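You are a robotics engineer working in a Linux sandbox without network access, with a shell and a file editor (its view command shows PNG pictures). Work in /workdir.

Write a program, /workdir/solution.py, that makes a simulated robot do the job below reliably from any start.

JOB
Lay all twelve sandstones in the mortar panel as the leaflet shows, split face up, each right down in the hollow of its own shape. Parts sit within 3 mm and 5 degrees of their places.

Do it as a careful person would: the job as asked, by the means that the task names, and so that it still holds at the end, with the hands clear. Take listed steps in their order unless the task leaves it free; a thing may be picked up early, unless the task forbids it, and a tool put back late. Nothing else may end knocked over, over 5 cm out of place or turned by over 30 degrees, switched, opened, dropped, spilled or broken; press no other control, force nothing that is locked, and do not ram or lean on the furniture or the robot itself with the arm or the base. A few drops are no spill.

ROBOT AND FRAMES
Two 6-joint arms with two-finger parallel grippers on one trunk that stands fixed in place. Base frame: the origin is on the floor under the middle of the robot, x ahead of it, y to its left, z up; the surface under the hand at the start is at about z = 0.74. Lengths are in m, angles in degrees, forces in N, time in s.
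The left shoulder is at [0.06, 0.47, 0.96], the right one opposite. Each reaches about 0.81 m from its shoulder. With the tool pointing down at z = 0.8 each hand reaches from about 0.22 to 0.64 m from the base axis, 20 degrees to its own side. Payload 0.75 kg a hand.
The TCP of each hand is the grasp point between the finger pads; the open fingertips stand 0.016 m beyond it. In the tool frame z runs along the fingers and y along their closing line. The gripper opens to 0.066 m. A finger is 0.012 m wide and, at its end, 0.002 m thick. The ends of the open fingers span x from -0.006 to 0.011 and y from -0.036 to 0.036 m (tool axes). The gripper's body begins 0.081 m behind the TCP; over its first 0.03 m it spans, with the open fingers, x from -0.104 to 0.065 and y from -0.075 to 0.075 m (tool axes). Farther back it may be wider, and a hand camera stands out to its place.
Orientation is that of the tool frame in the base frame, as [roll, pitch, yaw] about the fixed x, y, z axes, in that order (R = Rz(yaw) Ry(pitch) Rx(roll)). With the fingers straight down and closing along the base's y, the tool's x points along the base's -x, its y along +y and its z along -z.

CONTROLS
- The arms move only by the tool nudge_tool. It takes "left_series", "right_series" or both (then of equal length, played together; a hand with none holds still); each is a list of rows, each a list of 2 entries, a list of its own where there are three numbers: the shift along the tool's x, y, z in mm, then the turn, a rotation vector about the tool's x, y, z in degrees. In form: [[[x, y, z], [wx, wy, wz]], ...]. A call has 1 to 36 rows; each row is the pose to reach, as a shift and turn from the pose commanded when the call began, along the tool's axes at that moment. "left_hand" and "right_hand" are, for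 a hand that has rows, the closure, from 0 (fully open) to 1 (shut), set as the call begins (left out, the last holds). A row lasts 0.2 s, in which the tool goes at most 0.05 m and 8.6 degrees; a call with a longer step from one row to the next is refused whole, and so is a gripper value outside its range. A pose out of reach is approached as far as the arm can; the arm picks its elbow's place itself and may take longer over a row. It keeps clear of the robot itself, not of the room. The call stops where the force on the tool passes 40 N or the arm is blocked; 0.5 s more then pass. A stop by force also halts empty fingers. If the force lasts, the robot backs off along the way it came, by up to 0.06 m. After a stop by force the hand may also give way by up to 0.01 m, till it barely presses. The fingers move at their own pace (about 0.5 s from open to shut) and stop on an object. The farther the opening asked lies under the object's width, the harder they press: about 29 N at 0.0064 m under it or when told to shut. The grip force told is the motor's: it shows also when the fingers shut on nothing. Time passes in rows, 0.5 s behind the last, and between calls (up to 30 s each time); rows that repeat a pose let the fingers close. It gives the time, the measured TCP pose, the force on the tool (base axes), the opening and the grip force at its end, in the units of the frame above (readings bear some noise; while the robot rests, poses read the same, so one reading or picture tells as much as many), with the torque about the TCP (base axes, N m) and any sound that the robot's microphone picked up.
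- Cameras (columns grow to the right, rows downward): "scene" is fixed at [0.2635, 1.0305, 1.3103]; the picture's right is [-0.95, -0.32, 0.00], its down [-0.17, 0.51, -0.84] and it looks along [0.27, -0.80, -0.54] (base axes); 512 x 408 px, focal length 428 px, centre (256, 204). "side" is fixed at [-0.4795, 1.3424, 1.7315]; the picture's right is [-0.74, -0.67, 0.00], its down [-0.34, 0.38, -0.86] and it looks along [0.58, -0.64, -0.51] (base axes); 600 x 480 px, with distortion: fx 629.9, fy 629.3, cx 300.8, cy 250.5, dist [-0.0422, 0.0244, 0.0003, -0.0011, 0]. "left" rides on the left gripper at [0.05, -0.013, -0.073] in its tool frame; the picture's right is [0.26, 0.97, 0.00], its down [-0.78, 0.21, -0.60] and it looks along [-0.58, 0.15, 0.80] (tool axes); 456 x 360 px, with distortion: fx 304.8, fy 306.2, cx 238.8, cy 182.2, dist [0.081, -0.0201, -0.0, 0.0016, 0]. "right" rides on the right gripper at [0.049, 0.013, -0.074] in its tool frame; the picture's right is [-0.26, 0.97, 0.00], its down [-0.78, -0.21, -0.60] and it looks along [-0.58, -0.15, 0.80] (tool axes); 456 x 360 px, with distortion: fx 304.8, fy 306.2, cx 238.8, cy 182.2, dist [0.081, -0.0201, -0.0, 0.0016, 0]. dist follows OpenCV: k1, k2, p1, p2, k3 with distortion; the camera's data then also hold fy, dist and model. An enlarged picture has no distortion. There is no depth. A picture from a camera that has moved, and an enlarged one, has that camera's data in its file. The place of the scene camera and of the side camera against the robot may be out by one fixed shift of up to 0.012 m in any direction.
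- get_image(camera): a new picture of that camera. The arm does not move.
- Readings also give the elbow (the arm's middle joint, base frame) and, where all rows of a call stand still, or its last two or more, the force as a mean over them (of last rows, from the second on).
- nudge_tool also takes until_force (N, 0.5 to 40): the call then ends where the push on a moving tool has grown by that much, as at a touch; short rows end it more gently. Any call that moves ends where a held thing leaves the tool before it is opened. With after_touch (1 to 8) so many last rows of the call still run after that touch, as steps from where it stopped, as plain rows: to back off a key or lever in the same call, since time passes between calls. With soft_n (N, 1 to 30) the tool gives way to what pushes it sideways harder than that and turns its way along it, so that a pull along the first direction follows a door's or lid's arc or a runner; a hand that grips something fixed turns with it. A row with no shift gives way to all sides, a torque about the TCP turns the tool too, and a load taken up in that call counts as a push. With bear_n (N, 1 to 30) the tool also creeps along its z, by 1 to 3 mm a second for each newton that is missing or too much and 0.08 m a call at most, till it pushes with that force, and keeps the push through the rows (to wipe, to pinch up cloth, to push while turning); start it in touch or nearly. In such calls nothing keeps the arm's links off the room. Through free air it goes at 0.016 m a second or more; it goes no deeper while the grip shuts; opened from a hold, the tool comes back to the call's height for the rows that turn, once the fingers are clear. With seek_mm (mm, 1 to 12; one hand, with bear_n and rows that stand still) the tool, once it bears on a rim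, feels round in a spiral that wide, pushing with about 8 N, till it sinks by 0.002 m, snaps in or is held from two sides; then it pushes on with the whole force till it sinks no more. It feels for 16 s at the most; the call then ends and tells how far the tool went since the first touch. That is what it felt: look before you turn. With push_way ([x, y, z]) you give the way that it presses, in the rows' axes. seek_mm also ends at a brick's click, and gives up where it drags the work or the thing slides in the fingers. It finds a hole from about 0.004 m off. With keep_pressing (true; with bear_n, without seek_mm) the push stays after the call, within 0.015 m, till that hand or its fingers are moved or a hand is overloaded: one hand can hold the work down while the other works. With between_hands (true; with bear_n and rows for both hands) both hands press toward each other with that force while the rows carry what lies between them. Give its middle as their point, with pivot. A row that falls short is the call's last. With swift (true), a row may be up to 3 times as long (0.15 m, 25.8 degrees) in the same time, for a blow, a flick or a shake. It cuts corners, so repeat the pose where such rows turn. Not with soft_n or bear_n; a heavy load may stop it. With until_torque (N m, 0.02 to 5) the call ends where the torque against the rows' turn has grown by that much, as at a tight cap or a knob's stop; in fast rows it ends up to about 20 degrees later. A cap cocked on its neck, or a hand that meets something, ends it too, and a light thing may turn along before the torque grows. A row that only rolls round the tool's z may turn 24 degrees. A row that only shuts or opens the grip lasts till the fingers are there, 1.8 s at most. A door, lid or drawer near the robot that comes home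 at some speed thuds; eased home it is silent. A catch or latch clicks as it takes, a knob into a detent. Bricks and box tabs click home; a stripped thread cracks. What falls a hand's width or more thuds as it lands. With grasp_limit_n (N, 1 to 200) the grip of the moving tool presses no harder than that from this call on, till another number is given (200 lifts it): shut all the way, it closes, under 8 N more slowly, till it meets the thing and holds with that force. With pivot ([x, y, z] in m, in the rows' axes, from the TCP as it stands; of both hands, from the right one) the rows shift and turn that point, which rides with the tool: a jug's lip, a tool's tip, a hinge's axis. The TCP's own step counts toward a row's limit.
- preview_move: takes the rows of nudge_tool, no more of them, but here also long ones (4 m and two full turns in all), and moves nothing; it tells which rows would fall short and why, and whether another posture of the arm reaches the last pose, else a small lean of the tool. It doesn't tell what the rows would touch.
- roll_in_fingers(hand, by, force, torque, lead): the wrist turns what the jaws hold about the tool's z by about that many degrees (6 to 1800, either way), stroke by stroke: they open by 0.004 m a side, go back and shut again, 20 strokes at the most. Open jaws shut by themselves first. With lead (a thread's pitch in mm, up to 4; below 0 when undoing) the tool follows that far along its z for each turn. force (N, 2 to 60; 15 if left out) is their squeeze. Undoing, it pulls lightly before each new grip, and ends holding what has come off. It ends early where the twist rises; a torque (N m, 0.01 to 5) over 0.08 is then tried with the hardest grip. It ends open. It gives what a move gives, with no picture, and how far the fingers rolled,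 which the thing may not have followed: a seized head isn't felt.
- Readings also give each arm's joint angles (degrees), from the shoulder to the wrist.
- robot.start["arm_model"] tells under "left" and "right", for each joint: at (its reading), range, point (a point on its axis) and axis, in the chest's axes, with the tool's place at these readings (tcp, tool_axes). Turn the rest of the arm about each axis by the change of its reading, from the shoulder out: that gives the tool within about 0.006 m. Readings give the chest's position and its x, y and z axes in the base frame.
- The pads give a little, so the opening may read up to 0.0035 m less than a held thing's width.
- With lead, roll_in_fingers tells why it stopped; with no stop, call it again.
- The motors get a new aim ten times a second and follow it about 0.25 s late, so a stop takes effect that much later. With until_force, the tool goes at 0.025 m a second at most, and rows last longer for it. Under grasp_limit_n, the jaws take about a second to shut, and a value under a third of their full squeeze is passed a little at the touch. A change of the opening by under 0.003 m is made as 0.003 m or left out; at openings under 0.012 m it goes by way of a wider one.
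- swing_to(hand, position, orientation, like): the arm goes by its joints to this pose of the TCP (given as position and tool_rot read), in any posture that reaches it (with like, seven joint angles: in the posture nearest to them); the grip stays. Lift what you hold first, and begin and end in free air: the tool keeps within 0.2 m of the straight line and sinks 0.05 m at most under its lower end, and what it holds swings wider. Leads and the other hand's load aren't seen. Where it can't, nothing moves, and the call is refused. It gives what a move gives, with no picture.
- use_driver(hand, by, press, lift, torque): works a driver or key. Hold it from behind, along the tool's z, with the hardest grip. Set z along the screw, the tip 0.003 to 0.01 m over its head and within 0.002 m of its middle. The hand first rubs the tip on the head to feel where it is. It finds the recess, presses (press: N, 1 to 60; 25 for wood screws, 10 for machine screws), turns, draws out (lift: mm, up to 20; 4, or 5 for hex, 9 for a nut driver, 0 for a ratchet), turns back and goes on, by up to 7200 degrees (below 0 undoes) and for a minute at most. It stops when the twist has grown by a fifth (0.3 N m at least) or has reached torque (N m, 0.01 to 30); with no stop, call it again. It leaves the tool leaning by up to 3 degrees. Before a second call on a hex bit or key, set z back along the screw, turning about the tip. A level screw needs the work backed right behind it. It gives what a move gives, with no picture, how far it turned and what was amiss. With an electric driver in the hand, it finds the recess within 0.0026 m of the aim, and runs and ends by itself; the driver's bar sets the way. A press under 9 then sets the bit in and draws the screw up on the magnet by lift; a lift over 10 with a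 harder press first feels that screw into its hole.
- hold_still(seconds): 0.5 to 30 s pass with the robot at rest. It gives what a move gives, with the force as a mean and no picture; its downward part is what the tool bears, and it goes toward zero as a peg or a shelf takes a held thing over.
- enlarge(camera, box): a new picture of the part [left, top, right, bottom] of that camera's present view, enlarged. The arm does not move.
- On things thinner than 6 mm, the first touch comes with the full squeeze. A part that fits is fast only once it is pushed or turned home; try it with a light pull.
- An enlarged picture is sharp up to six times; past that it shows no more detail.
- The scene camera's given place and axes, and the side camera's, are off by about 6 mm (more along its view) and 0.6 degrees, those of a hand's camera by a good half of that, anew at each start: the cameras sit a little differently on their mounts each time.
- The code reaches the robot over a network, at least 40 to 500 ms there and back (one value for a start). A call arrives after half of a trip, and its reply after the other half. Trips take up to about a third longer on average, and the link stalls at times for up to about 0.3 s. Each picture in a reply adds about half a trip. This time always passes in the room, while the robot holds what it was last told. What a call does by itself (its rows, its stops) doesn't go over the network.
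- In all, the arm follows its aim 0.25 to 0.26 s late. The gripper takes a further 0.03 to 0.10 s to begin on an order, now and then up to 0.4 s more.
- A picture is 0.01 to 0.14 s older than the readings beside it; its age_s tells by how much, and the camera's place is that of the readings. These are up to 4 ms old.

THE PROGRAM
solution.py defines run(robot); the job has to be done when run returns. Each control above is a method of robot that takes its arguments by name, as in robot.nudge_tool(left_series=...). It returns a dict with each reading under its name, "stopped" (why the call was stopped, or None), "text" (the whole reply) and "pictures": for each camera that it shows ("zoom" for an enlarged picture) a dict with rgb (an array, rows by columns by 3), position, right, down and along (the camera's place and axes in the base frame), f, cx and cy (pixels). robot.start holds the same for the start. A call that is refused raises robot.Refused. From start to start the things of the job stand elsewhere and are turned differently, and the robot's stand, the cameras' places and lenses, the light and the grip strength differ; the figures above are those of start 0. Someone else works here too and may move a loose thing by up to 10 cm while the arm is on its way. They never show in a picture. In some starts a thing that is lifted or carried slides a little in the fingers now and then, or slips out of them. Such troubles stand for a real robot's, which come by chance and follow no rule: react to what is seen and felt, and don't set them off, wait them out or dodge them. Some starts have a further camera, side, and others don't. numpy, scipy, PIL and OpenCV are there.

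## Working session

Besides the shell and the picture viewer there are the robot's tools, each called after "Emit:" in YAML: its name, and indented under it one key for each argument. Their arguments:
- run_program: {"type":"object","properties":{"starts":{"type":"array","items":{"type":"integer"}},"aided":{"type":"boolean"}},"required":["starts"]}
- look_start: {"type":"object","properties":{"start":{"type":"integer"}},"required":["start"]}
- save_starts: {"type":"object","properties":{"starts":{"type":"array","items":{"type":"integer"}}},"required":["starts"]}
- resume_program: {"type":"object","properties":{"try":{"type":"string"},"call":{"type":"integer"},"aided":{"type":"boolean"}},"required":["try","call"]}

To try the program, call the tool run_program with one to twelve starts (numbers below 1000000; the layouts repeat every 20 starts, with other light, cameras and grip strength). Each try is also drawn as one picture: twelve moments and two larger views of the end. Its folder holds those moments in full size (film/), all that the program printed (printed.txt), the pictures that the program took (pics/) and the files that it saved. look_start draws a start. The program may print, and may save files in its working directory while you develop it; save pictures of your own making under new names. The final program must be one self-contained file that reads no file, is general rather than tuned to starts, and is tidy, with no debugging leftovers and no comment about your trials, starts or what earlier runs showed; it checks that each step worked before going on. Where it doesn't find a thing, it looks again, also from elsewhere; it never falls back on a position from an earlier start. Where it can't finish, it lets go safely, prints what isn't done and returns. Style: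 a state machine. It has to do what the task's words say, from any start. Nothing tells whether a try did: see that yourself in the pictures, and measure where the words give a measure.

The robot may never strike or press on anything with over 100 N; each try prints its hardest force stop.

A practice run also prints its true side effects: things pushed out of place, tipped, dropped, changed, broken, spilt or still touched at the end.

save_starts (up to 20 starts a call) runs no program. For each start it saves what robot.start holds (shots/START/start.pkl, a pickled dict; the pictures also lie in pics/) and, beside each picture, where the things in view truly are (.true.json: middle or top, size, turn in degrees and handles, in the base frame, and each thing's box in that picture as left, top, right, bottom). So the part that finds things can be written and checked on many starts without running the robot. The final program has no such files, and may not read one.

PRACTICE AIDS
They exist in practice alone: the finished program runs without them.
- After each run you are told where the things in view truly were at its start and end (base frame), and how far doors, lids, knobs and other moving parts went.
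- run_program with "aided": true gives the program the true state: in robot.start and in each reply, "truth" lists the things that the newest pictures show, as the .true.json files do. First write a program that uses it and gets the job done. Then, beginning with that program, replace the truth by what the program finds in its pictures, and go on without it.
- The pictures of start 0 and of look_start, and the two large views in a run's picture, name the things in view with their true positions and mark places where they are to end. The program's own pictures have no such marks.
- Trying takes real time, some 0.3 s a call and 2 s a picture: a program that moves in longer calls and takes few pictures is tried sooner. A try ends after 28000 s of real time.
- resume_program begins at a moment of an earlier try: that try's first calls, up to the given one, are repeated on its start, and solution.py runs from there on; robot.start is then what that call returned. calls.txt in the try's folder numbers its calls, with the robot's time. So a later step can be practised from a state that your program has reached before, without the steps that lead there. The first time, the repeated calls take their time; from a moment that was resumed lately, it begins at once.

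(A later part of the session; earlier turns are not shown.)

```bash
cd /workdir; cat src/g_job.py
```

```text
# ---------------------------------------------------------------------------------------------
# The job
# ---------------------------------------------------------------------------------------------

PATIENCE = 120        # states that may be spent on one stone
HOVER = 0.032         # height of a stone over its seat while it is aligned
FEEL = np.array([[0, 0], [0, 0], [2, 0], [-2, 0], [0, 2], [0, -2], [4, 0], [-4, 0]]) / 1000   # tried at a rim


def survey_points(sweep):
    """Points to look at for each arm, in a zigzag over the work area; each sweep is a little offset."""
    x, y = [(0.0, 0.0), (0.03, 0.1), (-0.04, 0.05), (0.04, -0.05)][sweep % 4]
    points = [np.array([ahead + x, aside + y, RIB_Z]) for k, aside in enumerate(np.arange(-0.3, 0.71, 0.2))
              for ahead in (0.38, 0.6)[::1 if k % 2 else -1]]
    return {"left": [p for p in points if p[1] > 0.02], "right": [p for p in points if p[1] <= 0.02]}


class Job:
    """The state machine.  Each state is a method that does one step and returns the next state."""

    def __init__(self, robot):
        self.robot, self.table = robot, Table()
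        self.arms = [Arm(robot, side) for side in ("left", "right")]
        self.arm = self.arms[0]       # the arm that is out; the other waits at its home
        self.stone = None             # the stone whose turn it is
        self.hold = None              # its pose in the hand, while it is held
        self.lost_at = None           # where it was when it went missing
        self.goal = None              # pose of the hand at which it sits in its hollow
        self.panel_home, self.panel_in_doubt = None, False
        self.clues = []               # fits of things that may be stones and weren't seen from near
        self.examined = []            # places seen from near, each with the hand's pose then
        self.taking = None            # the arm, grip and opening that have been planned
        self.shove = None             # the push that has been planned
        self.in_the_way = []          # a stone to be put aside before the work goes on
        self.failed_grips, self.pushes, self.abandoned, self.confirmed = [], [], [], []
        self.count = collections.Counter()

    def run(self):
        state = self.start
        while state is not None:
            note('--', state.__name__, STONES.index(self.stone) if self.stone else '', self.arm.side, 't=%.0f' % self.arm.reply['t']) #dbg
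            snapshot(self, state) #dbg
            if self.tally("states") > PATIENCE and state not in (self.set_down, self.recover):
                state = self.abandon
            try:
                state = state()
            except (Interrupted, self.robot.Refused) as trouble:
                note('!! trouble', repr(trouble)) #dbg
                state = self.recover if self.tally("troubles") < 12 else None
        self.report()

    def tally(self, what):
        """Count one more of something for the present stone."""
        self.count[what, self.stone] += 1
        return self.count[what, self.stone]

    def report(self):
        missing = [stone.name for stone in STONES if stone not in self.table.laid]
        print("Not laid: " + ", ".join(missing) if missing else "All twelve stones are laid.")

    # -- moving and looking ---------------------------------------------------------------------

    def extent(self):
        """Points of the hand and of what it holds, in the hand's frame."""
        held = [] if self.hold is None else [apply(self.hold, self.stone.corners)]
        return np.concatenate([HAND_BODY, *both_fingers(FINGER, self.arm.opening), *held])

    def travel(self, T):
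        """Rise to a safe height, cross over and come down to a pose of the hand."""
        arm, extent = self.arm, self.extent()
        floor, pace = (TRAVEL_Z, FAST) if self.hold is None else (CARRY_Z, CARRY)
        rise, fall = (max(floor - apply(U, extent)[:, 2].min(), 0.0) for U in (arm.hand, T))
        if rise > 0.005:
            arm.go(raised(arm.hand, rise), CARRY)
        for bow in (0.0, 0.04, 0.08, 0.14):
            way = arm.way_to(raised(T, fall), np.linspace(0.0, 1.0, 21), bow)[2:-2]
            swept = np.concatenate([apply(arm.hand_at(q), extent) for q in way])
            if self.table.room_to_surroundings(swept) > 0.0 and swept[:, 2].min() > floor - 0.008:
                break
        if bow: note('   bow', bow, '%.3f %.3f' % (self.table.room_to_surroundings(swept), swept[:, 2].min())) #dbg
        arm.go(raised(T, fall), pace, bow)
        if fall > 0.002:
            arm.go(T, CARRY)

    def use(self, arm):
        """Make this the arm that is out."""
        if arm is not self.arm:
            self.travel(self.arm.home)
            self.arm = arm
        return arm

    def nearest_arm(self, point):
        return min(self.arms, key=lambda arm: norm(SHOULDER[arm.side] - point))

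    def views_of(self, points, distance, stale=()):
        """A view of each point by the arm that is out, each from another side than the last."""
        views, T = [], None
        for point in points:
            T = viewpoint(self.arm, self.table, point, distance, T, stale)
            if T is not None:
                self.travel(T)
                views.append(self.arm.look())
        return views

    def panel_in(self, view):
        """The panel's pose as a near view shows it; None if the panel isn't where it was."""
        hidden_by = self.table.stones() + ([] if self.hold is None else [(self.stone, view.hand @ self.hold)])
        hold = weights((0.3, 0.3, 0.7), (0.003, 0.003, 0.001))
        fit = Fit(PANEL, [view], self.table.panel, hold, (0.006, 0.004, 0.002), hidden_by)
        note('   panel %.2f %.2f %d' % (fit.support, fit.weakest, fit.seen), mm(inv(self.table.panel) @ fit.pose)); shot('panel', fit) #dbg
        if fit.seen < 20:
            return fit.pose if fit.weakest > 0.6 else self.table.panel
        return fit.pose if fit.weakest > 0.35 else None

    def register(self, views):
        """Update the panel's pose from near views and make them agree with it; whether it was there."""
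        poses = [self.panel_in(view) for view in views]
        if not poses or any(T is None for T in poses):
            return False
        mean = np.mean([pose_twist(inv(self.table.panel) @ T) for T in poses], axis=0)
        self.table.panel = levelled(self.table.panel @ twist_pose(mean), RIB_Z)
        for view, T in zip(views, poses):
            view.camera = self.table.panel @ inv(T) @ view.camera
        return True

    def take_stock(self, views, stones, centre, radius, heights, thorough=False):
        """Note where the views show any of these stones within a circle."""
        table = self.table

        def wanted_at(point):
            return norm(point[:2] - centre[:2]) < radius and table.could_lie_at(point)

        known = [(stone, T) for stone, T in table.loose.items() if stone in stones]
        fixed = [(body, T) for body, T in table.bodies() if body not in table.loose]
        found, places = recognise(views, stones, known, wanted_at, heights, fixed, thorough)
        self.clues = [clue for clue in self.clues if not wanted_at(clue.pose[:3, 3])]
        if thorough:
            table.loose = {stone: T for stone, T in table.loose.items() if not wanted_at(T[:3, 3])}
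        else:
            self.clues += [fit for fit in places if fit.merit > 0.35]
        for stone, fit in found.items():
            table.note(stone, fit.pose)
            note('   found', STONES.index(stone), '%.2f' % fit.merit, fit.pose[:3, 3] * 1000, 'yaw %.0f tilt %.0f' % (yaw_of(fit.pose), tilt_of(fit.pose))); thorough and shot('found', fit) #dbg

    def examine(self, point):
        """Look at a place from near, and note what stone lies there."""
        stale = [T for place, T in self.examined if norm(place - point) < 0.03]
        views = self.views_of([point + 0.015 * Z] * 2, 0.19, stale)
        self.examined += [(point, view.hand) for view in views]
        if over_panel(self.table.panel, point, 0.02):
            self.register(views)
        stones = [stone for stone in STONES if stone not in self.table.laid]
        self.take_stock(views, stones, point, 0.04, [max(point[2], TABLE_Z) + 0.025], thorough=True)

    def holding(self):
        return self.hold is not None and self.arm.opening > 0.02

    def measure_hold(self, view, guesses=()):
        """Find the held stone's pose in the hand; whether the view showed it."""
        fit = fit_held(self.stone, view, [self.hold, *guesses])
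        change = inv(view.hand @ self.hold) @ fit.pose
        note('   hold %.2f %.2f %d col %.1f' % (fit.support, fit.weakest, fit.seen, face_error(self.stone, [view], fit.pose)), mm(change), 'open %.1f' % (1000 * (self.arm.opening - self.stone.width))); shot('hold', fit) #dbg
        if fit.support < 0.4:
            return False
        self.hold = self.hold @ twist_pose(pose_twist(change) * (1.0 if self.stone.moved_by(change) > 0.003 else 0.5))
        return True

    def let_go(self, opening):
        """Open the fingers so far, note the stone where it then lies and draw the hand out."""
        arm = self.arm
        self.table.note(self.stone, arm.hand @ self.hold)
        self.hold, arm.load = None, 0.0
        arm.grip(opening)
        self.back_out()

    def back_out(self):
        arm = self.arm
        arm.go(shift(*0.025 * way_out(arm.hand)) @ arm.hand, SLOW)
        arm.grip(FULL_OPENING)

    # -- states: getting to know the table --------------------------------------------------------

    def start(self):
        for arm in self.arms:
            arm.swing(arm.home)
        return self.find_panel

    def find_panel(self):
        """Find the panel roughly, with a hand's camera from high above."""
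        laid = [(stone, stone.seat) for stone in self.table.laid]
        for y in (0.18, 0.35, 0.0, 0.52, -0.18):
            point = np.array([0.48, y, RIB_Z])
            self.use(self.nearest_arm(point))
            for view in self.views_of([point], 0.36):
                fit = search_panel(view, laid)
                note('   panel search', fit and (fit.support, fit.seen, fit.pose[:3, 3])) #dbg
                if fit is not None and fit.support > 0.5 and fit.seen > 100:
                    self.table.panel = levelled(fit.pose, RIB_Z)
                    return self.calibrate if self.panel_home is None else self.locate_panel
        return self.find_panel if self.tally("panel searches") < 3 else self.finish

    def calibrate(self):
        """View the panel in many postures to learn each arm's joint offsets and camera mount."""
        table, sightings = self.table, []
        for arm in reversed(self.arms):
            self.use(arm)
            for T in calibration_poses(arm, table.panel, 9):
                self.travel(T)
                view = arm.look()
                fit = search_panel(view, near=table.panel)
                if fit is not None and fit.support > 0.45:
                    sightings.append((view, fit))
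        table.panel, sightings = calibrate(self.arms, sightings, table.panel)
        for arm in self.arms:
            own = [(view, fit) for view, fit in sightings if view.arm is arm]
            if len(own) < 5 or not arm.find_fingers([view for view, _ in own]):
                return self.find_panel if self.tally("calibrations") < 3 else self.finish
            arm.find_grey(own)
            note('   ', arm.side, len(own), arm.tips[:3, 3] * 1000, arm.offsets, mm(arm.mount_error)) #dbg
        self.panel_home = table.panel
        note('   panel at', table.panel[:3, 3] * 1000, yaw_of(table.panel)) #dbg
        return self.survey

    def locate_panel(self):
        """Find the panel exactly after it has been moved."""
        table = self.table
        self.use(self.nearest_arm(table.panel[:3, 3]))
        laid = [(stone, stone.seat) for stone in table.laid]
        for view in self.views_of([table.panel[:3, 3]] * 2, 0.3):
            fit = search_panel(view, laid, near=table.panel)
            note('   panel search', fit and (fit.support, fit.weakest, fit.seen, mm(inv(table.panel) @ fit.pose))) #dbg
            if fit is not None and fit.weakest > 0.45 and fit.seen > 60:
                table.panel, self.panel_in_doubt = levelled(fit.pose, RIB_Z), False
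                return self.choose
        return self.find_panel

    def survey(self):
        """Look over the whole work area for the stones and for bare table."""
        points, views = survey_points(self.count["surveys"]), []
        self.count["surveys"] += 1
        for arm in sorted(self.arms, key=lambda arm: arm is not self.arm):
            self.use(arm)
            views += self.views_of(points[arm.side], 0.33)
        self.table.draw_maps(views)
        shot_map(self.table) #dbg
        stones = [stone for stone in STONES if stone not in self.table.laid]
        self.take_stock(views, stones, WORK_CORNER + WORK_SIZE / 2, 0.75, [BOARD_Z + 0.023])
        return self.choose

    def choose(self):
        """Take the next stone in the leaflet's order."""
        todo = [stone for stone in self.in_the_way + STONES if stone not in self.table.laid + self.abandoned]
        if self.panel_in_doubt:
            return self.locate_panel
        if not todo:
            return self.second_round if self.abandoned and not self.count["rounds"] else self.check_all
        if self.stone is not todo[0]:
            self.stone, self.lost_at, self.failed_grips, self.pushes = todo[0], None, [], []
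        if self.count["pulls"] < 3 and any(lay_cost(self.arms, self.table, stone) > PULL_COST for stone in todo):
            return self.pull_panel
        return self.inspect if self.stone in self.table.loose else self.search

    def pull_panel(self):
        """Draw the panel a little nearer, with the shut fingers in a corner of a hollow."""
        table = self.table
        self.count["pulls"] += 1
        hard = [stone for stone in STONES if stone not in table.laid and lay_cost(self.arms, table, stone) > 1.0]
        move = plan_pull(self.arms, table, hard, self.panel_home)
        hook = None if move is None or norm(move) < 0.008 else plan_hook(self.arms, table, unit(move))
        note('   pull', move, hook and hook[1][:3, 3]) #dbg
        if hook is None:
            return self.choose
        arm, hand, way = self.use(hook[0]), hook[1], unit(move)
        self.travel(raised(hand, 0.03))
        if self.panel_in(arm.look()) is None:
            return self.locate_panel
        arm.grip(0.0)
        arm.settle(raised(hand, 0.018), 0.002)
        arm.go(hand, SLOW)
        distance, gone = norm(move) + 0.006, 0.0
        for aim in np.arange(0.012, distance + 0.045, 0.006):
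            if gone > distance - 0.003 or aim - gone > 0.045:
                break
            arm.go(shift(*aim * way - 0.35 * (aim - gone) * Z) @ hand, SLOW)
            gone = (arm.hand[:3, 3] - hand[:3, 3]) @ way
            note('   pulled %.0f %.1f' % (aim * 1000, gone * 1000), (arm.hand[:3, 3] - hand[:3, 3]) * 1000, arm.reply[arm.side + '_contact_force']) #dbg
        arm.go(shift(*(gone - 0.005) * way) @ hand, SLOW)
        self.back_out()
        table.panel = shift(*max(gone - 0.006, 0.0) * way) @ table.panel
        return self.locate_panel

    # -- states: finding and taking a stone -------------------------------------------------------

    def inspect(self):
        """Look from near at where the stone was last seen."""
        table, stone = self.table, self.stone
        point, plan = table.loose[stone][:3, 3], plan_pick(self.arms, table, stone, DETOUR_COST)
        self.use(plan[0] if plan else self.nearest_arm(point))
        self.examine(point)
        if stone not in table.loose:
            self.lost_at = point
            return self.search
        return self.check if table.is_seated(stone, table.loose[stone]) else self.plan

    def search(self):
        """Look for a missing stone: round its last place, at likely things, then everywhere."""
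        table, stone = self.table, self.stone
        clues = best_first(clue for clue in self.clues
                           if norm(np.subtract(TINTS[clue.body.colour], TINTS[stone.colour])[:2]) < 0.1)
        clues.sort(key=lambda clue: (clue.body.colour != stone.colour, clue.merit > 0.75))
        if self.lost_at is not None:
            point, self.lost_at = self.lost_at, None
            self.use(self.nearest_arm(point))
            stones = [other for other in STONES if other not in table.laid and
                      (other not in table.loose or norm(table.loose[other][:3, 3] - point) < 0.18)]
            self.take_stock(self.views_of([point] * 3, 0.3), stones, point, 0.18, [BOARD_Z + 0.02, RIB_Z + 0.03])
        elif clues and self.tally("clues") % 6:
            self.clues.remove(clues[0])
            self.use(self.nearest_arm(clues[0].pose[:3, 3]))
            self.examine(clues[0].pose[:3, 3])
            if stone in table.loose:
                return self.plan
        else:
            return self.survey if self.tally("surveys") < 4 else self.abandon
        return self.inspect if stone in table.loose else self.search

    def plan(self):
        """Choose a grip; if there is no good one, turn the stone or clear its surroundings first."""
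        table, stone = self.table, self.stone
        point = table.loose[stone][:3, 3]
        detour_cost = DETOUR_COST * (1 + self.count["set down", stone])
        self.taking = plan_pick(self.arms, table, stone, detour_cost, self.failed_grips)
        cost = np.inf if self.taking is None else self.taking[1].cost
        if cost > PUSH_COST + 2.0 * len(self.pushes) and not over_panel(table.panel, point):
            self.shove = plan_push(self.nearest_arm(point), table, stone, self.pushes)
            if self.shove is not None:
                return self.push
        if cost > CLEAR_COST and not self.in_the_way and self.tally("clearings") < 4:
            self.in_the_way = neighbours(self.nearest_arm(point), table, stone)[:1]
            if self.in_the_way:
                return self.choose
        if self.taking is None:
            return self.inspect if self.tally("out of reach") < 5 else self.abandon
        return self.pick

    def pick(self):
        """Take the stone, after a last look at it from between the open fingers."""
        table, stone = self.table, self.stone
        arm, grip, opening = self.use(self.taking[0]), *self.taking[1:]
        note('   grip', arm.side, desc(grip), 'cost %.1f' % grip.cost, 'lay' if grip in grips(stone, True) else 'fetch', opening, arm.joints_for(table.loose[stone] @ grip.hand)) #dbg
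        place = table.loose[stone]
        back = shift(*(grip.depth + 0.012) * way_out(place @ grip.hand))
        self.travel(back @ place @ grip.hand)
        view = arm.look()
        fit = Fit(stone, [view], place, weights((1.0, 1.0, 3.0), (0.005, 0.005, 0.002)), (0.009, 0.005, 0.003, 0.002),
                  table.bodies(without=stone))
        note('   pre %.2f %.2f %d col %.1f' % (fit.support, fit.weakest, fit.seen, face_error(stone, [view], fit.pose)), mm(inv(place) @ fit.pose)); shot('pre', fit) #dbg
        if fit.weakest < 0.45 or face_error(stone, [view], fit.pose) > 3.5:
            self.failed_grips.append(grip)
            return self.inspect
        table.note(stone, fit.pose)
        place = table.loose[stone]
        hand = place @ grip.hand
        if arm.strain(hand, back @ hand, slack=True) == np.inf:
            return self.plan
        if opening < FULL_OPENING:
            arm.grip(opening)
        arm.settle(back @ hand, 0.0015)
        arm.go(hand, SLOW, learn=True)
        arm.settle(hand, 0.0018, tries=2)
        note('   down', mm(inv(place) @ arm.hand @ inv(grip.hand)), arm.reply[arm.side + '_contact_force']) #dbg
        if arm.hand[2, 3] - hand[2, 3] < 0.004:
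            self.hold = inv(arm.hand) @ place
            arm.grip(0.0)
            note('   shut %.1f' % (1000 * (arm.opening - stone.width)), mm(inv(place) @ arm.hand @ inv(grip.hand))) #dbg
        if self.hold is None or not -0.005 < arm.opening - stone.width < 0.014:
            self.hold = None
            self.failed_grips.append(grip)
            arm.grip(opening)
            self.back_out()
            return self.inspect
        del table.loose[stone]
        arm.load = stone.mass
        self.failed_grips.append(grip)
        arm.go(shift(*0.03 * way_out(hand)) @ hand, SLOW)
        along, _, height = (inv(self.hold) @ inv(grip.hand))[:3, 3]
        askew, self.hold = self.hold, inv(shift(along, 0.0, height) @ grip.square)
        if not self.holding():
            return self.recover
        return self.carry if self.measure_hold(arm.look(), [askew]) else self.set_down

    def push(self):
        """Turn a stone that lies awkwardly, by pushing on its side with the shut fingers."""
        table, stone = self.table, self.stone
        course, end = self.shove
        arm = self.use(self.nearest_arm(table.loose[stone][:3, 3]))
        self.pushes.append(course[0])
        note('   push', course[0][:3, 3] * 1000, course[-1][:3, 3] * 1000, arm.joints_for(course[0]), 'to', end[:3, 3] * 1000, yaw_of(end)) #dbg
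        self.travel(raised(course[0], 0.035))
        arm.grip(0.0)
        arm.settle(raised(course[0], 0.02), 0.002)
        arm.go(course[0], SLOW)
        note('   pushing', (arm.hand - course[0])[:3, 3] * 1000, arm.reply[arm.side + '_contact_force']) #dbg
        if arm.hand[2, 3] < course[0][2, 3] + 0.006:
            arm.follow([arm.joints_for(T) for T in course[1:]])
            note('   pushed', (arm.hand - course[-1])[:3, 3] * 1000, arm.reply[arm.side + '_contact_force']) #dbg
            arm.go(shift(*(course[-2] - course[-1])[:3, 3]) @ arm.hand, SLOW)
            table.note(stone, end)
        arm.go(raised(arm.hand, 0.03), SLOW)
        arm.grip(FULL_OPENING)
        self.failed_grips = []
        return self.inspect

    # -- states: laying it ------------------------------------------------------------------------

    def carry(self):
        """Bring the stone over its hollow, if it can be laid as it is held."""
        cost, seat = plan_lay(self.arm, self.table, self.stone, self.hold, slack=True)
        note('   lay cost %.1f' % cost, mm(inv(self.hold) @ FINGERS_DOWN)) #dbg
        limit = lay_cost(self.arms, self.table, self.stone) + DETOUR_COST * (1 + self.count["set down", self.stone])
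        if self.stone in self.in_the_way or not cost < limit:
            return self.set_down
        self.travel(raised(self.table.panel @ seat @ inv(self.hold), HOVER))
        return self.align

    def align(self):
        """Measure the held stone and the hollow in one picture, and aim accordingly."""
        arm, table, stone = self.arm, self.table, self.stone
        if not self.holding():
            return self.recover
        view = arm.look()
        if not self.measure_hold(view):
            return self.set_down
        panel = self.panel_in(view)
        if panel is None and self.tally("panel doubts") % 4 == 1:
            self.panel_in_doubt = True
            return self.set_down
        cost, seat = plan_lay(arm, table, stone, self.hold, slack=True)
        if cost == np.inf:
            return self.set_down
        feel = FEEL[self.count["blocked", stone] % len(FEEL)]
        self.goal = levelled(table.panel if panel is None else panel) @ shift(*feel) @ seat @ inv(self.hold)
        if not arm.is_at(raised(self.goal, HOVER), 0.007):
            arm.go(raised(self.goal, HOVER), SLOW)
            return self.align
        return self.insert

    def insert(self):
        """Lower the stone gently into its hollow, and let go if it went right down."""
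        arm, stone = self.arm, self.stone
        arm.settle(raised(self.goal, 0.018))
        note('   over', mm(inv(self.goal @ self.hold) @ arm.hand @ self.hold)) #dbg
        arm.go(raised(self.goal, -0.003), CREEP)
        note('   in', mm(inv(self.goal @ self.hold) @ arm.hand @ self.hold), arm.reply[arm.side + '_contact_force']) #dbg
        if not self.holding():
            return self.recover
        if arm.hand[2, 3] - self.goal[2, 3] > 0.0045:
            arm.go(raised(self.goal, HOVER), SLOW)
            return self.align if self.tally("blocked") % len(FEEL) else self.set_down
        self.let_go(stone.width + RELEASE_GAP)
        return self.check

    def set_down(self):
        """Put the stone on a free place, turned so that it can be taken for laying."""
        arm, table, stone = self.arm, self.table, self.stone
        if not self.holding():
            return self.recover
        self.tally("set down")
        for _ in range(3):
            place = plan_set_down(arm, self.arms, table, stone, self.hold, stone in self.in_the_way)
            note('   set down at', place is not None and (place[:3, 3], yaw_of(place), tilt_of(place))) #dbg
            if place is None:
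                place = self.below()
                break
            self.travel(raised(place @ inv(self.hold), 0.025))
            if not self.holding():
                return self.recover
            before = self.hold
            self.measure_hold(arm.look())
            if stone.moved_by(inv(before) @ self.hold) < 0.006:
                break
        arm.go(raised(place @ inv(self.hold), -0.003), SLOW)
        note('   put', mm(inv(place) @ arm.hand @ self.hold)) #dbg
        self.let_go(min(stone.width + 0.02, FULL_OPENING))
        table.note(stone, table.lying(table.loose[stone]))
        self.failed_grips, self.in_the_way = [], []
        return self.choose

    def below(self):
        """The held stone's pose once it has come straight down on whatever is under it."""
        place = self.arm.hand @ self.hold
        while self.table.room(apply(place, self.stone.corners)) > 0.001:
            place = raised(place, -0.002)
        return place

    def check(self):
        """See from two sides that the stone is right down in its hollow."""
        table, stone = self.table, self.stone
        views = self.views_of([apply(table.panel @ stone.seat, 0.02 * Z)] * 2, 0.18)
        if not self.register(views):
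            return self.locate_panel
        if not self.seen_seated(stone, views):
            return self.inspect if self.tally("doubts") < 6 else self.abandon
        del table.loose[stone]
        table.laid.append(stone)
        return self.choose

    def seen_seated(self, stone, views):
        seat = self.table.panel @ stone.seat
        fit = Fit(stone, views, seat, weights(4.0, 0.004), (0.006, 0.004, 0.002), self.table.bodies(without=stone))
        note('   seat', STONES.index(stone), '%.2f %.2f %d col %.1f' % (fit.support, fit.weakest, fit.seen, face_error(stone, views, fit.pose)), mm(inv(seat) @ fit.pose), 'top %.1f' % (1000 * (apply(inv(seat) @ fit.pose, stone.top)[:, 2].max() - stone.height))); shot('seat', fit) #dbg
        return fit.weakest > 0.4 and face_error(stone, views, fit.pose) < 3.5 and self.table.is_seated(stone, fit.pose)

    # -- states: ending, and troubles ---------------------------------------------------------------

    def check_all(self):
        """Look over the finished panel; a stone that seems amiss is checked again from near."""
        table, self.stone = self.table, None
        self.use(self.nearest_arm(table.panel[:3, 3]))
        views = self.views_of(apply(table.panel, [[x, 0.0, 0.01] for x in (-0.09, -0.09, 0.09, 0.09)]), 0.25)
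        if not self.register(views):
            return self.locate_panel
        for stone in [stone for stone in table.laid if stone not in self.confirmed]:
            self.confirmed.append(stone)
            if not self.seen_seated(stone, showing(views, apply(table.panel @ stone.seat, stone.height * Z))):
                table.laid.remove(stone)
                table.note(stone, table.panel @ stone.seat)
        return self.finish if len(table.laid + self.abandoned) == len(STONES) else self.choose

    def recover(self):
        """After a stop or a lost stone: get the hand into free air and take up the work again."""
        arm, table = self.arm, self.table
        if arm.aim is None:
            return self.start
        if self.hold is not None:
            arm.grip(0.0)
            if not self.holding():
                point = (arm.hand @ self.hold)[:3, 3]
                note('!! lost the stone at', point) #dbg
                table.loose.pop(self.stone, None)
                self.hold, self.lost_at, arm.load = None, np.r_[point[:2], BOARD_Z], 0.0
        arm.lift_clear(TRAVEL_Z + 0.03)
        if self.hold is not None:
            table.loose.pop(self.stone, None)
            return self.carry if self.measure_hold(arm.look()) else self.set_down
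        arm.grip(FULL_OPENING)
        if self.panel_home is None:
            return self.find_panel
        return self.survey if table.bare is None else self.choose

    def abandon(self):
        """Leave a stone that can't be laid, and go on with the others."""
        if self.stone is None:
            return self.finish()
        if self.holding():
            self.set_down()
        self.abandoned.append(self.stone)
        self.stone, self.in_the_way = None, []
        return self.choose

    def second_round(self):
        """Try again those stones that were left, now that the others are out of the way."""
        self.abandoned, self.count = [], collections.Counter(rounds=1)
        return self.survey

    def finish(self):
        self.travel(self.arm.home)
        return None


def run(robot):
    robot = start_logging(robot) #dbg
    Job(robot).run()
```

```bash
cd /workdir; ls runs/021_start28; grep -n "set_down 8" runs/021_start28/notes.txt | head -30; awk '/-- choose 7/{f=1} f' runs/021_start28/notes.txt | cut -c1-220 | head -120
```

```text
calls.txt
dbg
film
film.png
notes.txt
pics
printed.txt
snaps.pkl
solution.py
views.pkl
433:-- set_down 8 right t=1399
454:-- set_down 8 right t=1454
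475:-- set_down 8 right t=1507
496:-- set_down 8 right t=1559
517:-- set_down 8 right t=1615
538:-- set_down 8 right t=1671
559:-- set_down 8 right t=1723
580:-- set_down 8 right t=1778
601:-- set_down 8 right t=1836
622:-- set_down 8 right t=1896
643:-- set_down 8 right t=1949
664:-- set_down 8 right t=2004
685:-- set_down 8 right t=2070
706:-- set_down 8 right t=2127
727:-- set_down 8 right t=2189
748:-- set_down 8 right t=2247
769:-- set_down 8 right t=2298
790:-- set_down 8 right t=2351
811:-- set_down 8 right t=2407
832:-- set_down 8 right t=2470
1317:-- set_down 8 right t=3820
-- choose 7 left t=1366
-- inspect 8 left t=1366
     v117 call 462
     v118 call 464
   found 8 0.91 [ 444.3 -316.1  751.9] yaw -75 tilt 0
-- plan 8 right t=1383
-- pick 8 right t=1383
   grip right p0 a0 h11 cost 0.0 fetch 0.066 [ 21.1  29.9 105.7   0.3  45.3  94.2]
     v119 call 467
   pre 0.93 0.84 45 col 1.3 [-0.1 -0.  -0.2  0.8  0.7 -0.1]
   down [ 0.4  0.2 -0.3 -0.1  1.3  0.2] [0.0, 0.3, 1.2]
   shut -0.4 [ 0.   0.1 -0.3  0.1 -0.1 -0.7]
     v120 call 472
   hold 0.93 0.89 38 col 1.9 [-0.1 -0.1  0.3 -1.2 -0.3 -0.1] open -0.4
-- carry 8 right t=1399
   lay cost inf [ 0.1  0.1 -0.1  0.5 -0.6 11.2]
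-- set_down 8 right t=1399
   set down at (array([ 0.5, -0.2,  0.8]), np.float64(0.0), np.float64(0.0))
     v121 call 476
   hold 0.89 0.88 38 col 2.7 [-0.   0.3 -0.  -0.6 -0.2 -0.3] open -0.4
   put [-0.1  0.2 -0.  -0.5 -0.1 -1.2]
-- choose 8 right t=1423
-- inspect 8 right t=1423
     v122 call 483
     v123 call 485
   found 8 0.93 [ 463.  -251.5  752.8] yaw 0 tilt 3
-- plan 8 right t=1435
-- pick 8 right t=1435
   grip right p0 a0 h11 cost 0.0 fetch 0.066 [27.9 36.7 92.   0.3 52.2 25.4]
     v124 call 488
   pre 0.98 0.97 44 col 1.2 [-0.   0.1 -0.  -0.8  1.4 -0.7]
   down [ 0.1 -0.  -0.3  0.7  0.5  0. ] [-0.3, 0.4, 1.7]
   shut -0.4 [ 0.1 -0.  -0.3  0.6  0.4 -0.3]
     v125 call 493
   hold 0.88 0.86 38 col 2.2 [ 0.2  0.3 -0.   0.8 -0.1 -0.8] open -0.4
-- carry 8 right t=1454
   lay cost inf [-0.1 -0.2  0.   0.3 -0.6 11.5]
-- set_down 8 right t=1454
   set down at (array([ 0.5, -0.1,  0.8]), np.float64(0.0), np.float64(0.0))
     v126 call 497
   hold 0.91 0.86 38 col 3.2 [ 0.   0.  -0.   0.5 -0.1 -0.5] open -0.4
   put [ 0.1 -0.1  0.2 -0.1 -0.7 -0.9]
-- choose 8 right t=1476
-- inspect 8 right t=1476
     v127 call 504
     v128 call 506
   found 8 0.91 [ 488.5 -151.5  753. ] yaw 1 tilt 0
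-- plan 8 right t=1488
-- pick 8 right t=1488
   grip right p0 a0 h11 cost 0.0 fetch 0.066 [36.1 49.6 66.6  0.3 64.8 33.3]
     v129 call 509
   pre 0.98 0.97 44 col 1.6 [-0.   0.1 -0.2 -1.2  0.6 -0.7]
   down [-0.1 -0.  -0.1 -0.5 -0.6 -0.2] [-1.2, -0.9, 1.6]
   shut -0.4 [-0.1 -0.  -0.2 -0.6 -0.5 -0.4]
     v130 call 514
   hold 0.90 0.87 39 col 3.6 [ 0.4  0.3 -0.1  0.9 -0.1 -1.3] open -0.4
-- carry 8 right t=1507
   lay cost inf [-0.2 -0.1  0.  -0.9 -0.7 11.5]
-- set_down 8 right t=1507
   set down at (array([ 0.5, -0.1,  0.8]), np.float64(0.0), np.float64(0.0))
     v131 call 518
   hold 0.92 0.89 39 col 2.8 [ 0.2  0.1  0.   0.5 -0.1 -0.6] open -0.4
   put [ 0.1 -0.2  0.4 -0.3  1.4 -0.8]
-- choose 8 right t=1528
-- inspect 8 right t=1528
     v132 call 525
     v133 call 527
   found 8 0.91 [ 487.6 -150.3  752.2] yaw 1 tilt 3
-- plan 8 right t=1540
-- pick 8 right t=1540
   grip right p0 a0 h11 cost 0.0 fetch 0.066 [36.2 49.6 66.6  0.3 64.6 33.4]
     v134 call 530
   pre 0.98 0.97 44 col 2.1 [-0.   0.1 -0.1 -0.3  1.6 -0.2]
   down [ 0.1 -0.3 -0.3  1.1 -0.2  1.6] [1.0, 0.1, 2.4]
   shut -0.4 [ 0.1 -0.2 -0.3  0.6 -0.3  0.9]
     v135 call 536
   hold 0.84 0.82 38 col 3.4 [ 0.2  0.6 -0.1  0.9 -0.2 -0.3] open -0.4
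-- carry 8 right t=1559
   lay cost inf [-0.1 -0.3  0.1  0.6 -0.6 12.8]
-- set_down 8 right t=1559
   set down at (array([ 0.5, -0.1,  0.8]), np.float64(0.0), np.float64(0.0))
     v136 call 540
   hold 0.89 0.85 38 col 3.0 [-0.1  0.1 -0.   0.5 -0.1 -0. ] open -0.4
   put [ 0.1  0.1 -0.5  1.9  0.2 -1. ]
-- choose 8 right t=1580
-- inspect 8 right t=1580
     v137 call 547
     v138 call 549
   found 8 0.95 [ 489.2 -151.9  752.4] yaw -0 tilt 1
-- plan 8 right t=1594
-- pick 8 right t=1594
   grip right p0 a0 h11 cost 0.0 fetch 0.066 [36.  49.7 66.5  0.3 64.7 34. ]
     v139 call 553
   pre 0.97 0.97 44 col 2.2 [-0.1  0.1  0.1  0.2  2.2 -0.3]
   down [-0.1  0.2 -0.3  0.1 -1.3 -2.4] [-0.6, -0.6, 2.4]
   shut -0.4 [-0.1  0.2 -0.3  0.  -1.1 -2.6]
     v140 call 557
   hold 0.89 0.85 38 col 2.2 [ 0.4  0.2 -0.1  0.7 -0.1 -1.1] open -0.4
-- carry 8 right t=1615
   lay cost inf [-0.2 -0.1  0.  -0.2 -0.7  9.2]
-- set_down 8 right t=1615
   set down at (array([ 0.5, -0.1,  0.8]), np.float64(0.0), np.float64(0.0))
     v141 call 561
   hold 0.91 0.88 38 col 2.9 [ 0.4 -0.  -0.   0.4 -0.  -0.6] open -0.4
   put [ 0.1  0.1 -0.   1.2 -0.3 -0.7]
-- choose 8 right t=1637
-- inspect 8 right t=1637
     v142 call 568
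     v143 call 570
   found 8 0.91 [ 489.2 -151.2  752.5] yaw 0 tilt 0
-- plan 8 right t=1655
-- pick 8 right t=1655
   grip right p0 a0 h11 cost 0.0 fetch 0.066 [36.  49.8 66.3  0.3 64.8 33.6]
     v144 call 573
   pre 0.98 0.96 44 col 2.2 [-0.   0.1 -0.1 -0.3  0.7 -0.4]
   down [ 0.1 -0.1 -0.1  0.2  0.4  1.2] [0.0, -0.3, 1.8]
   shut -0.4 [ 0.1 -0.1 -0.1  0.2  0.5  1. ]
     v145 call 578
   hold 0.89 0.87 38 col 3.9 [-0.   0.2 -0.2  0.6 -0.2 -0.9] open -0.4
-- carry 8 right t=1671
```

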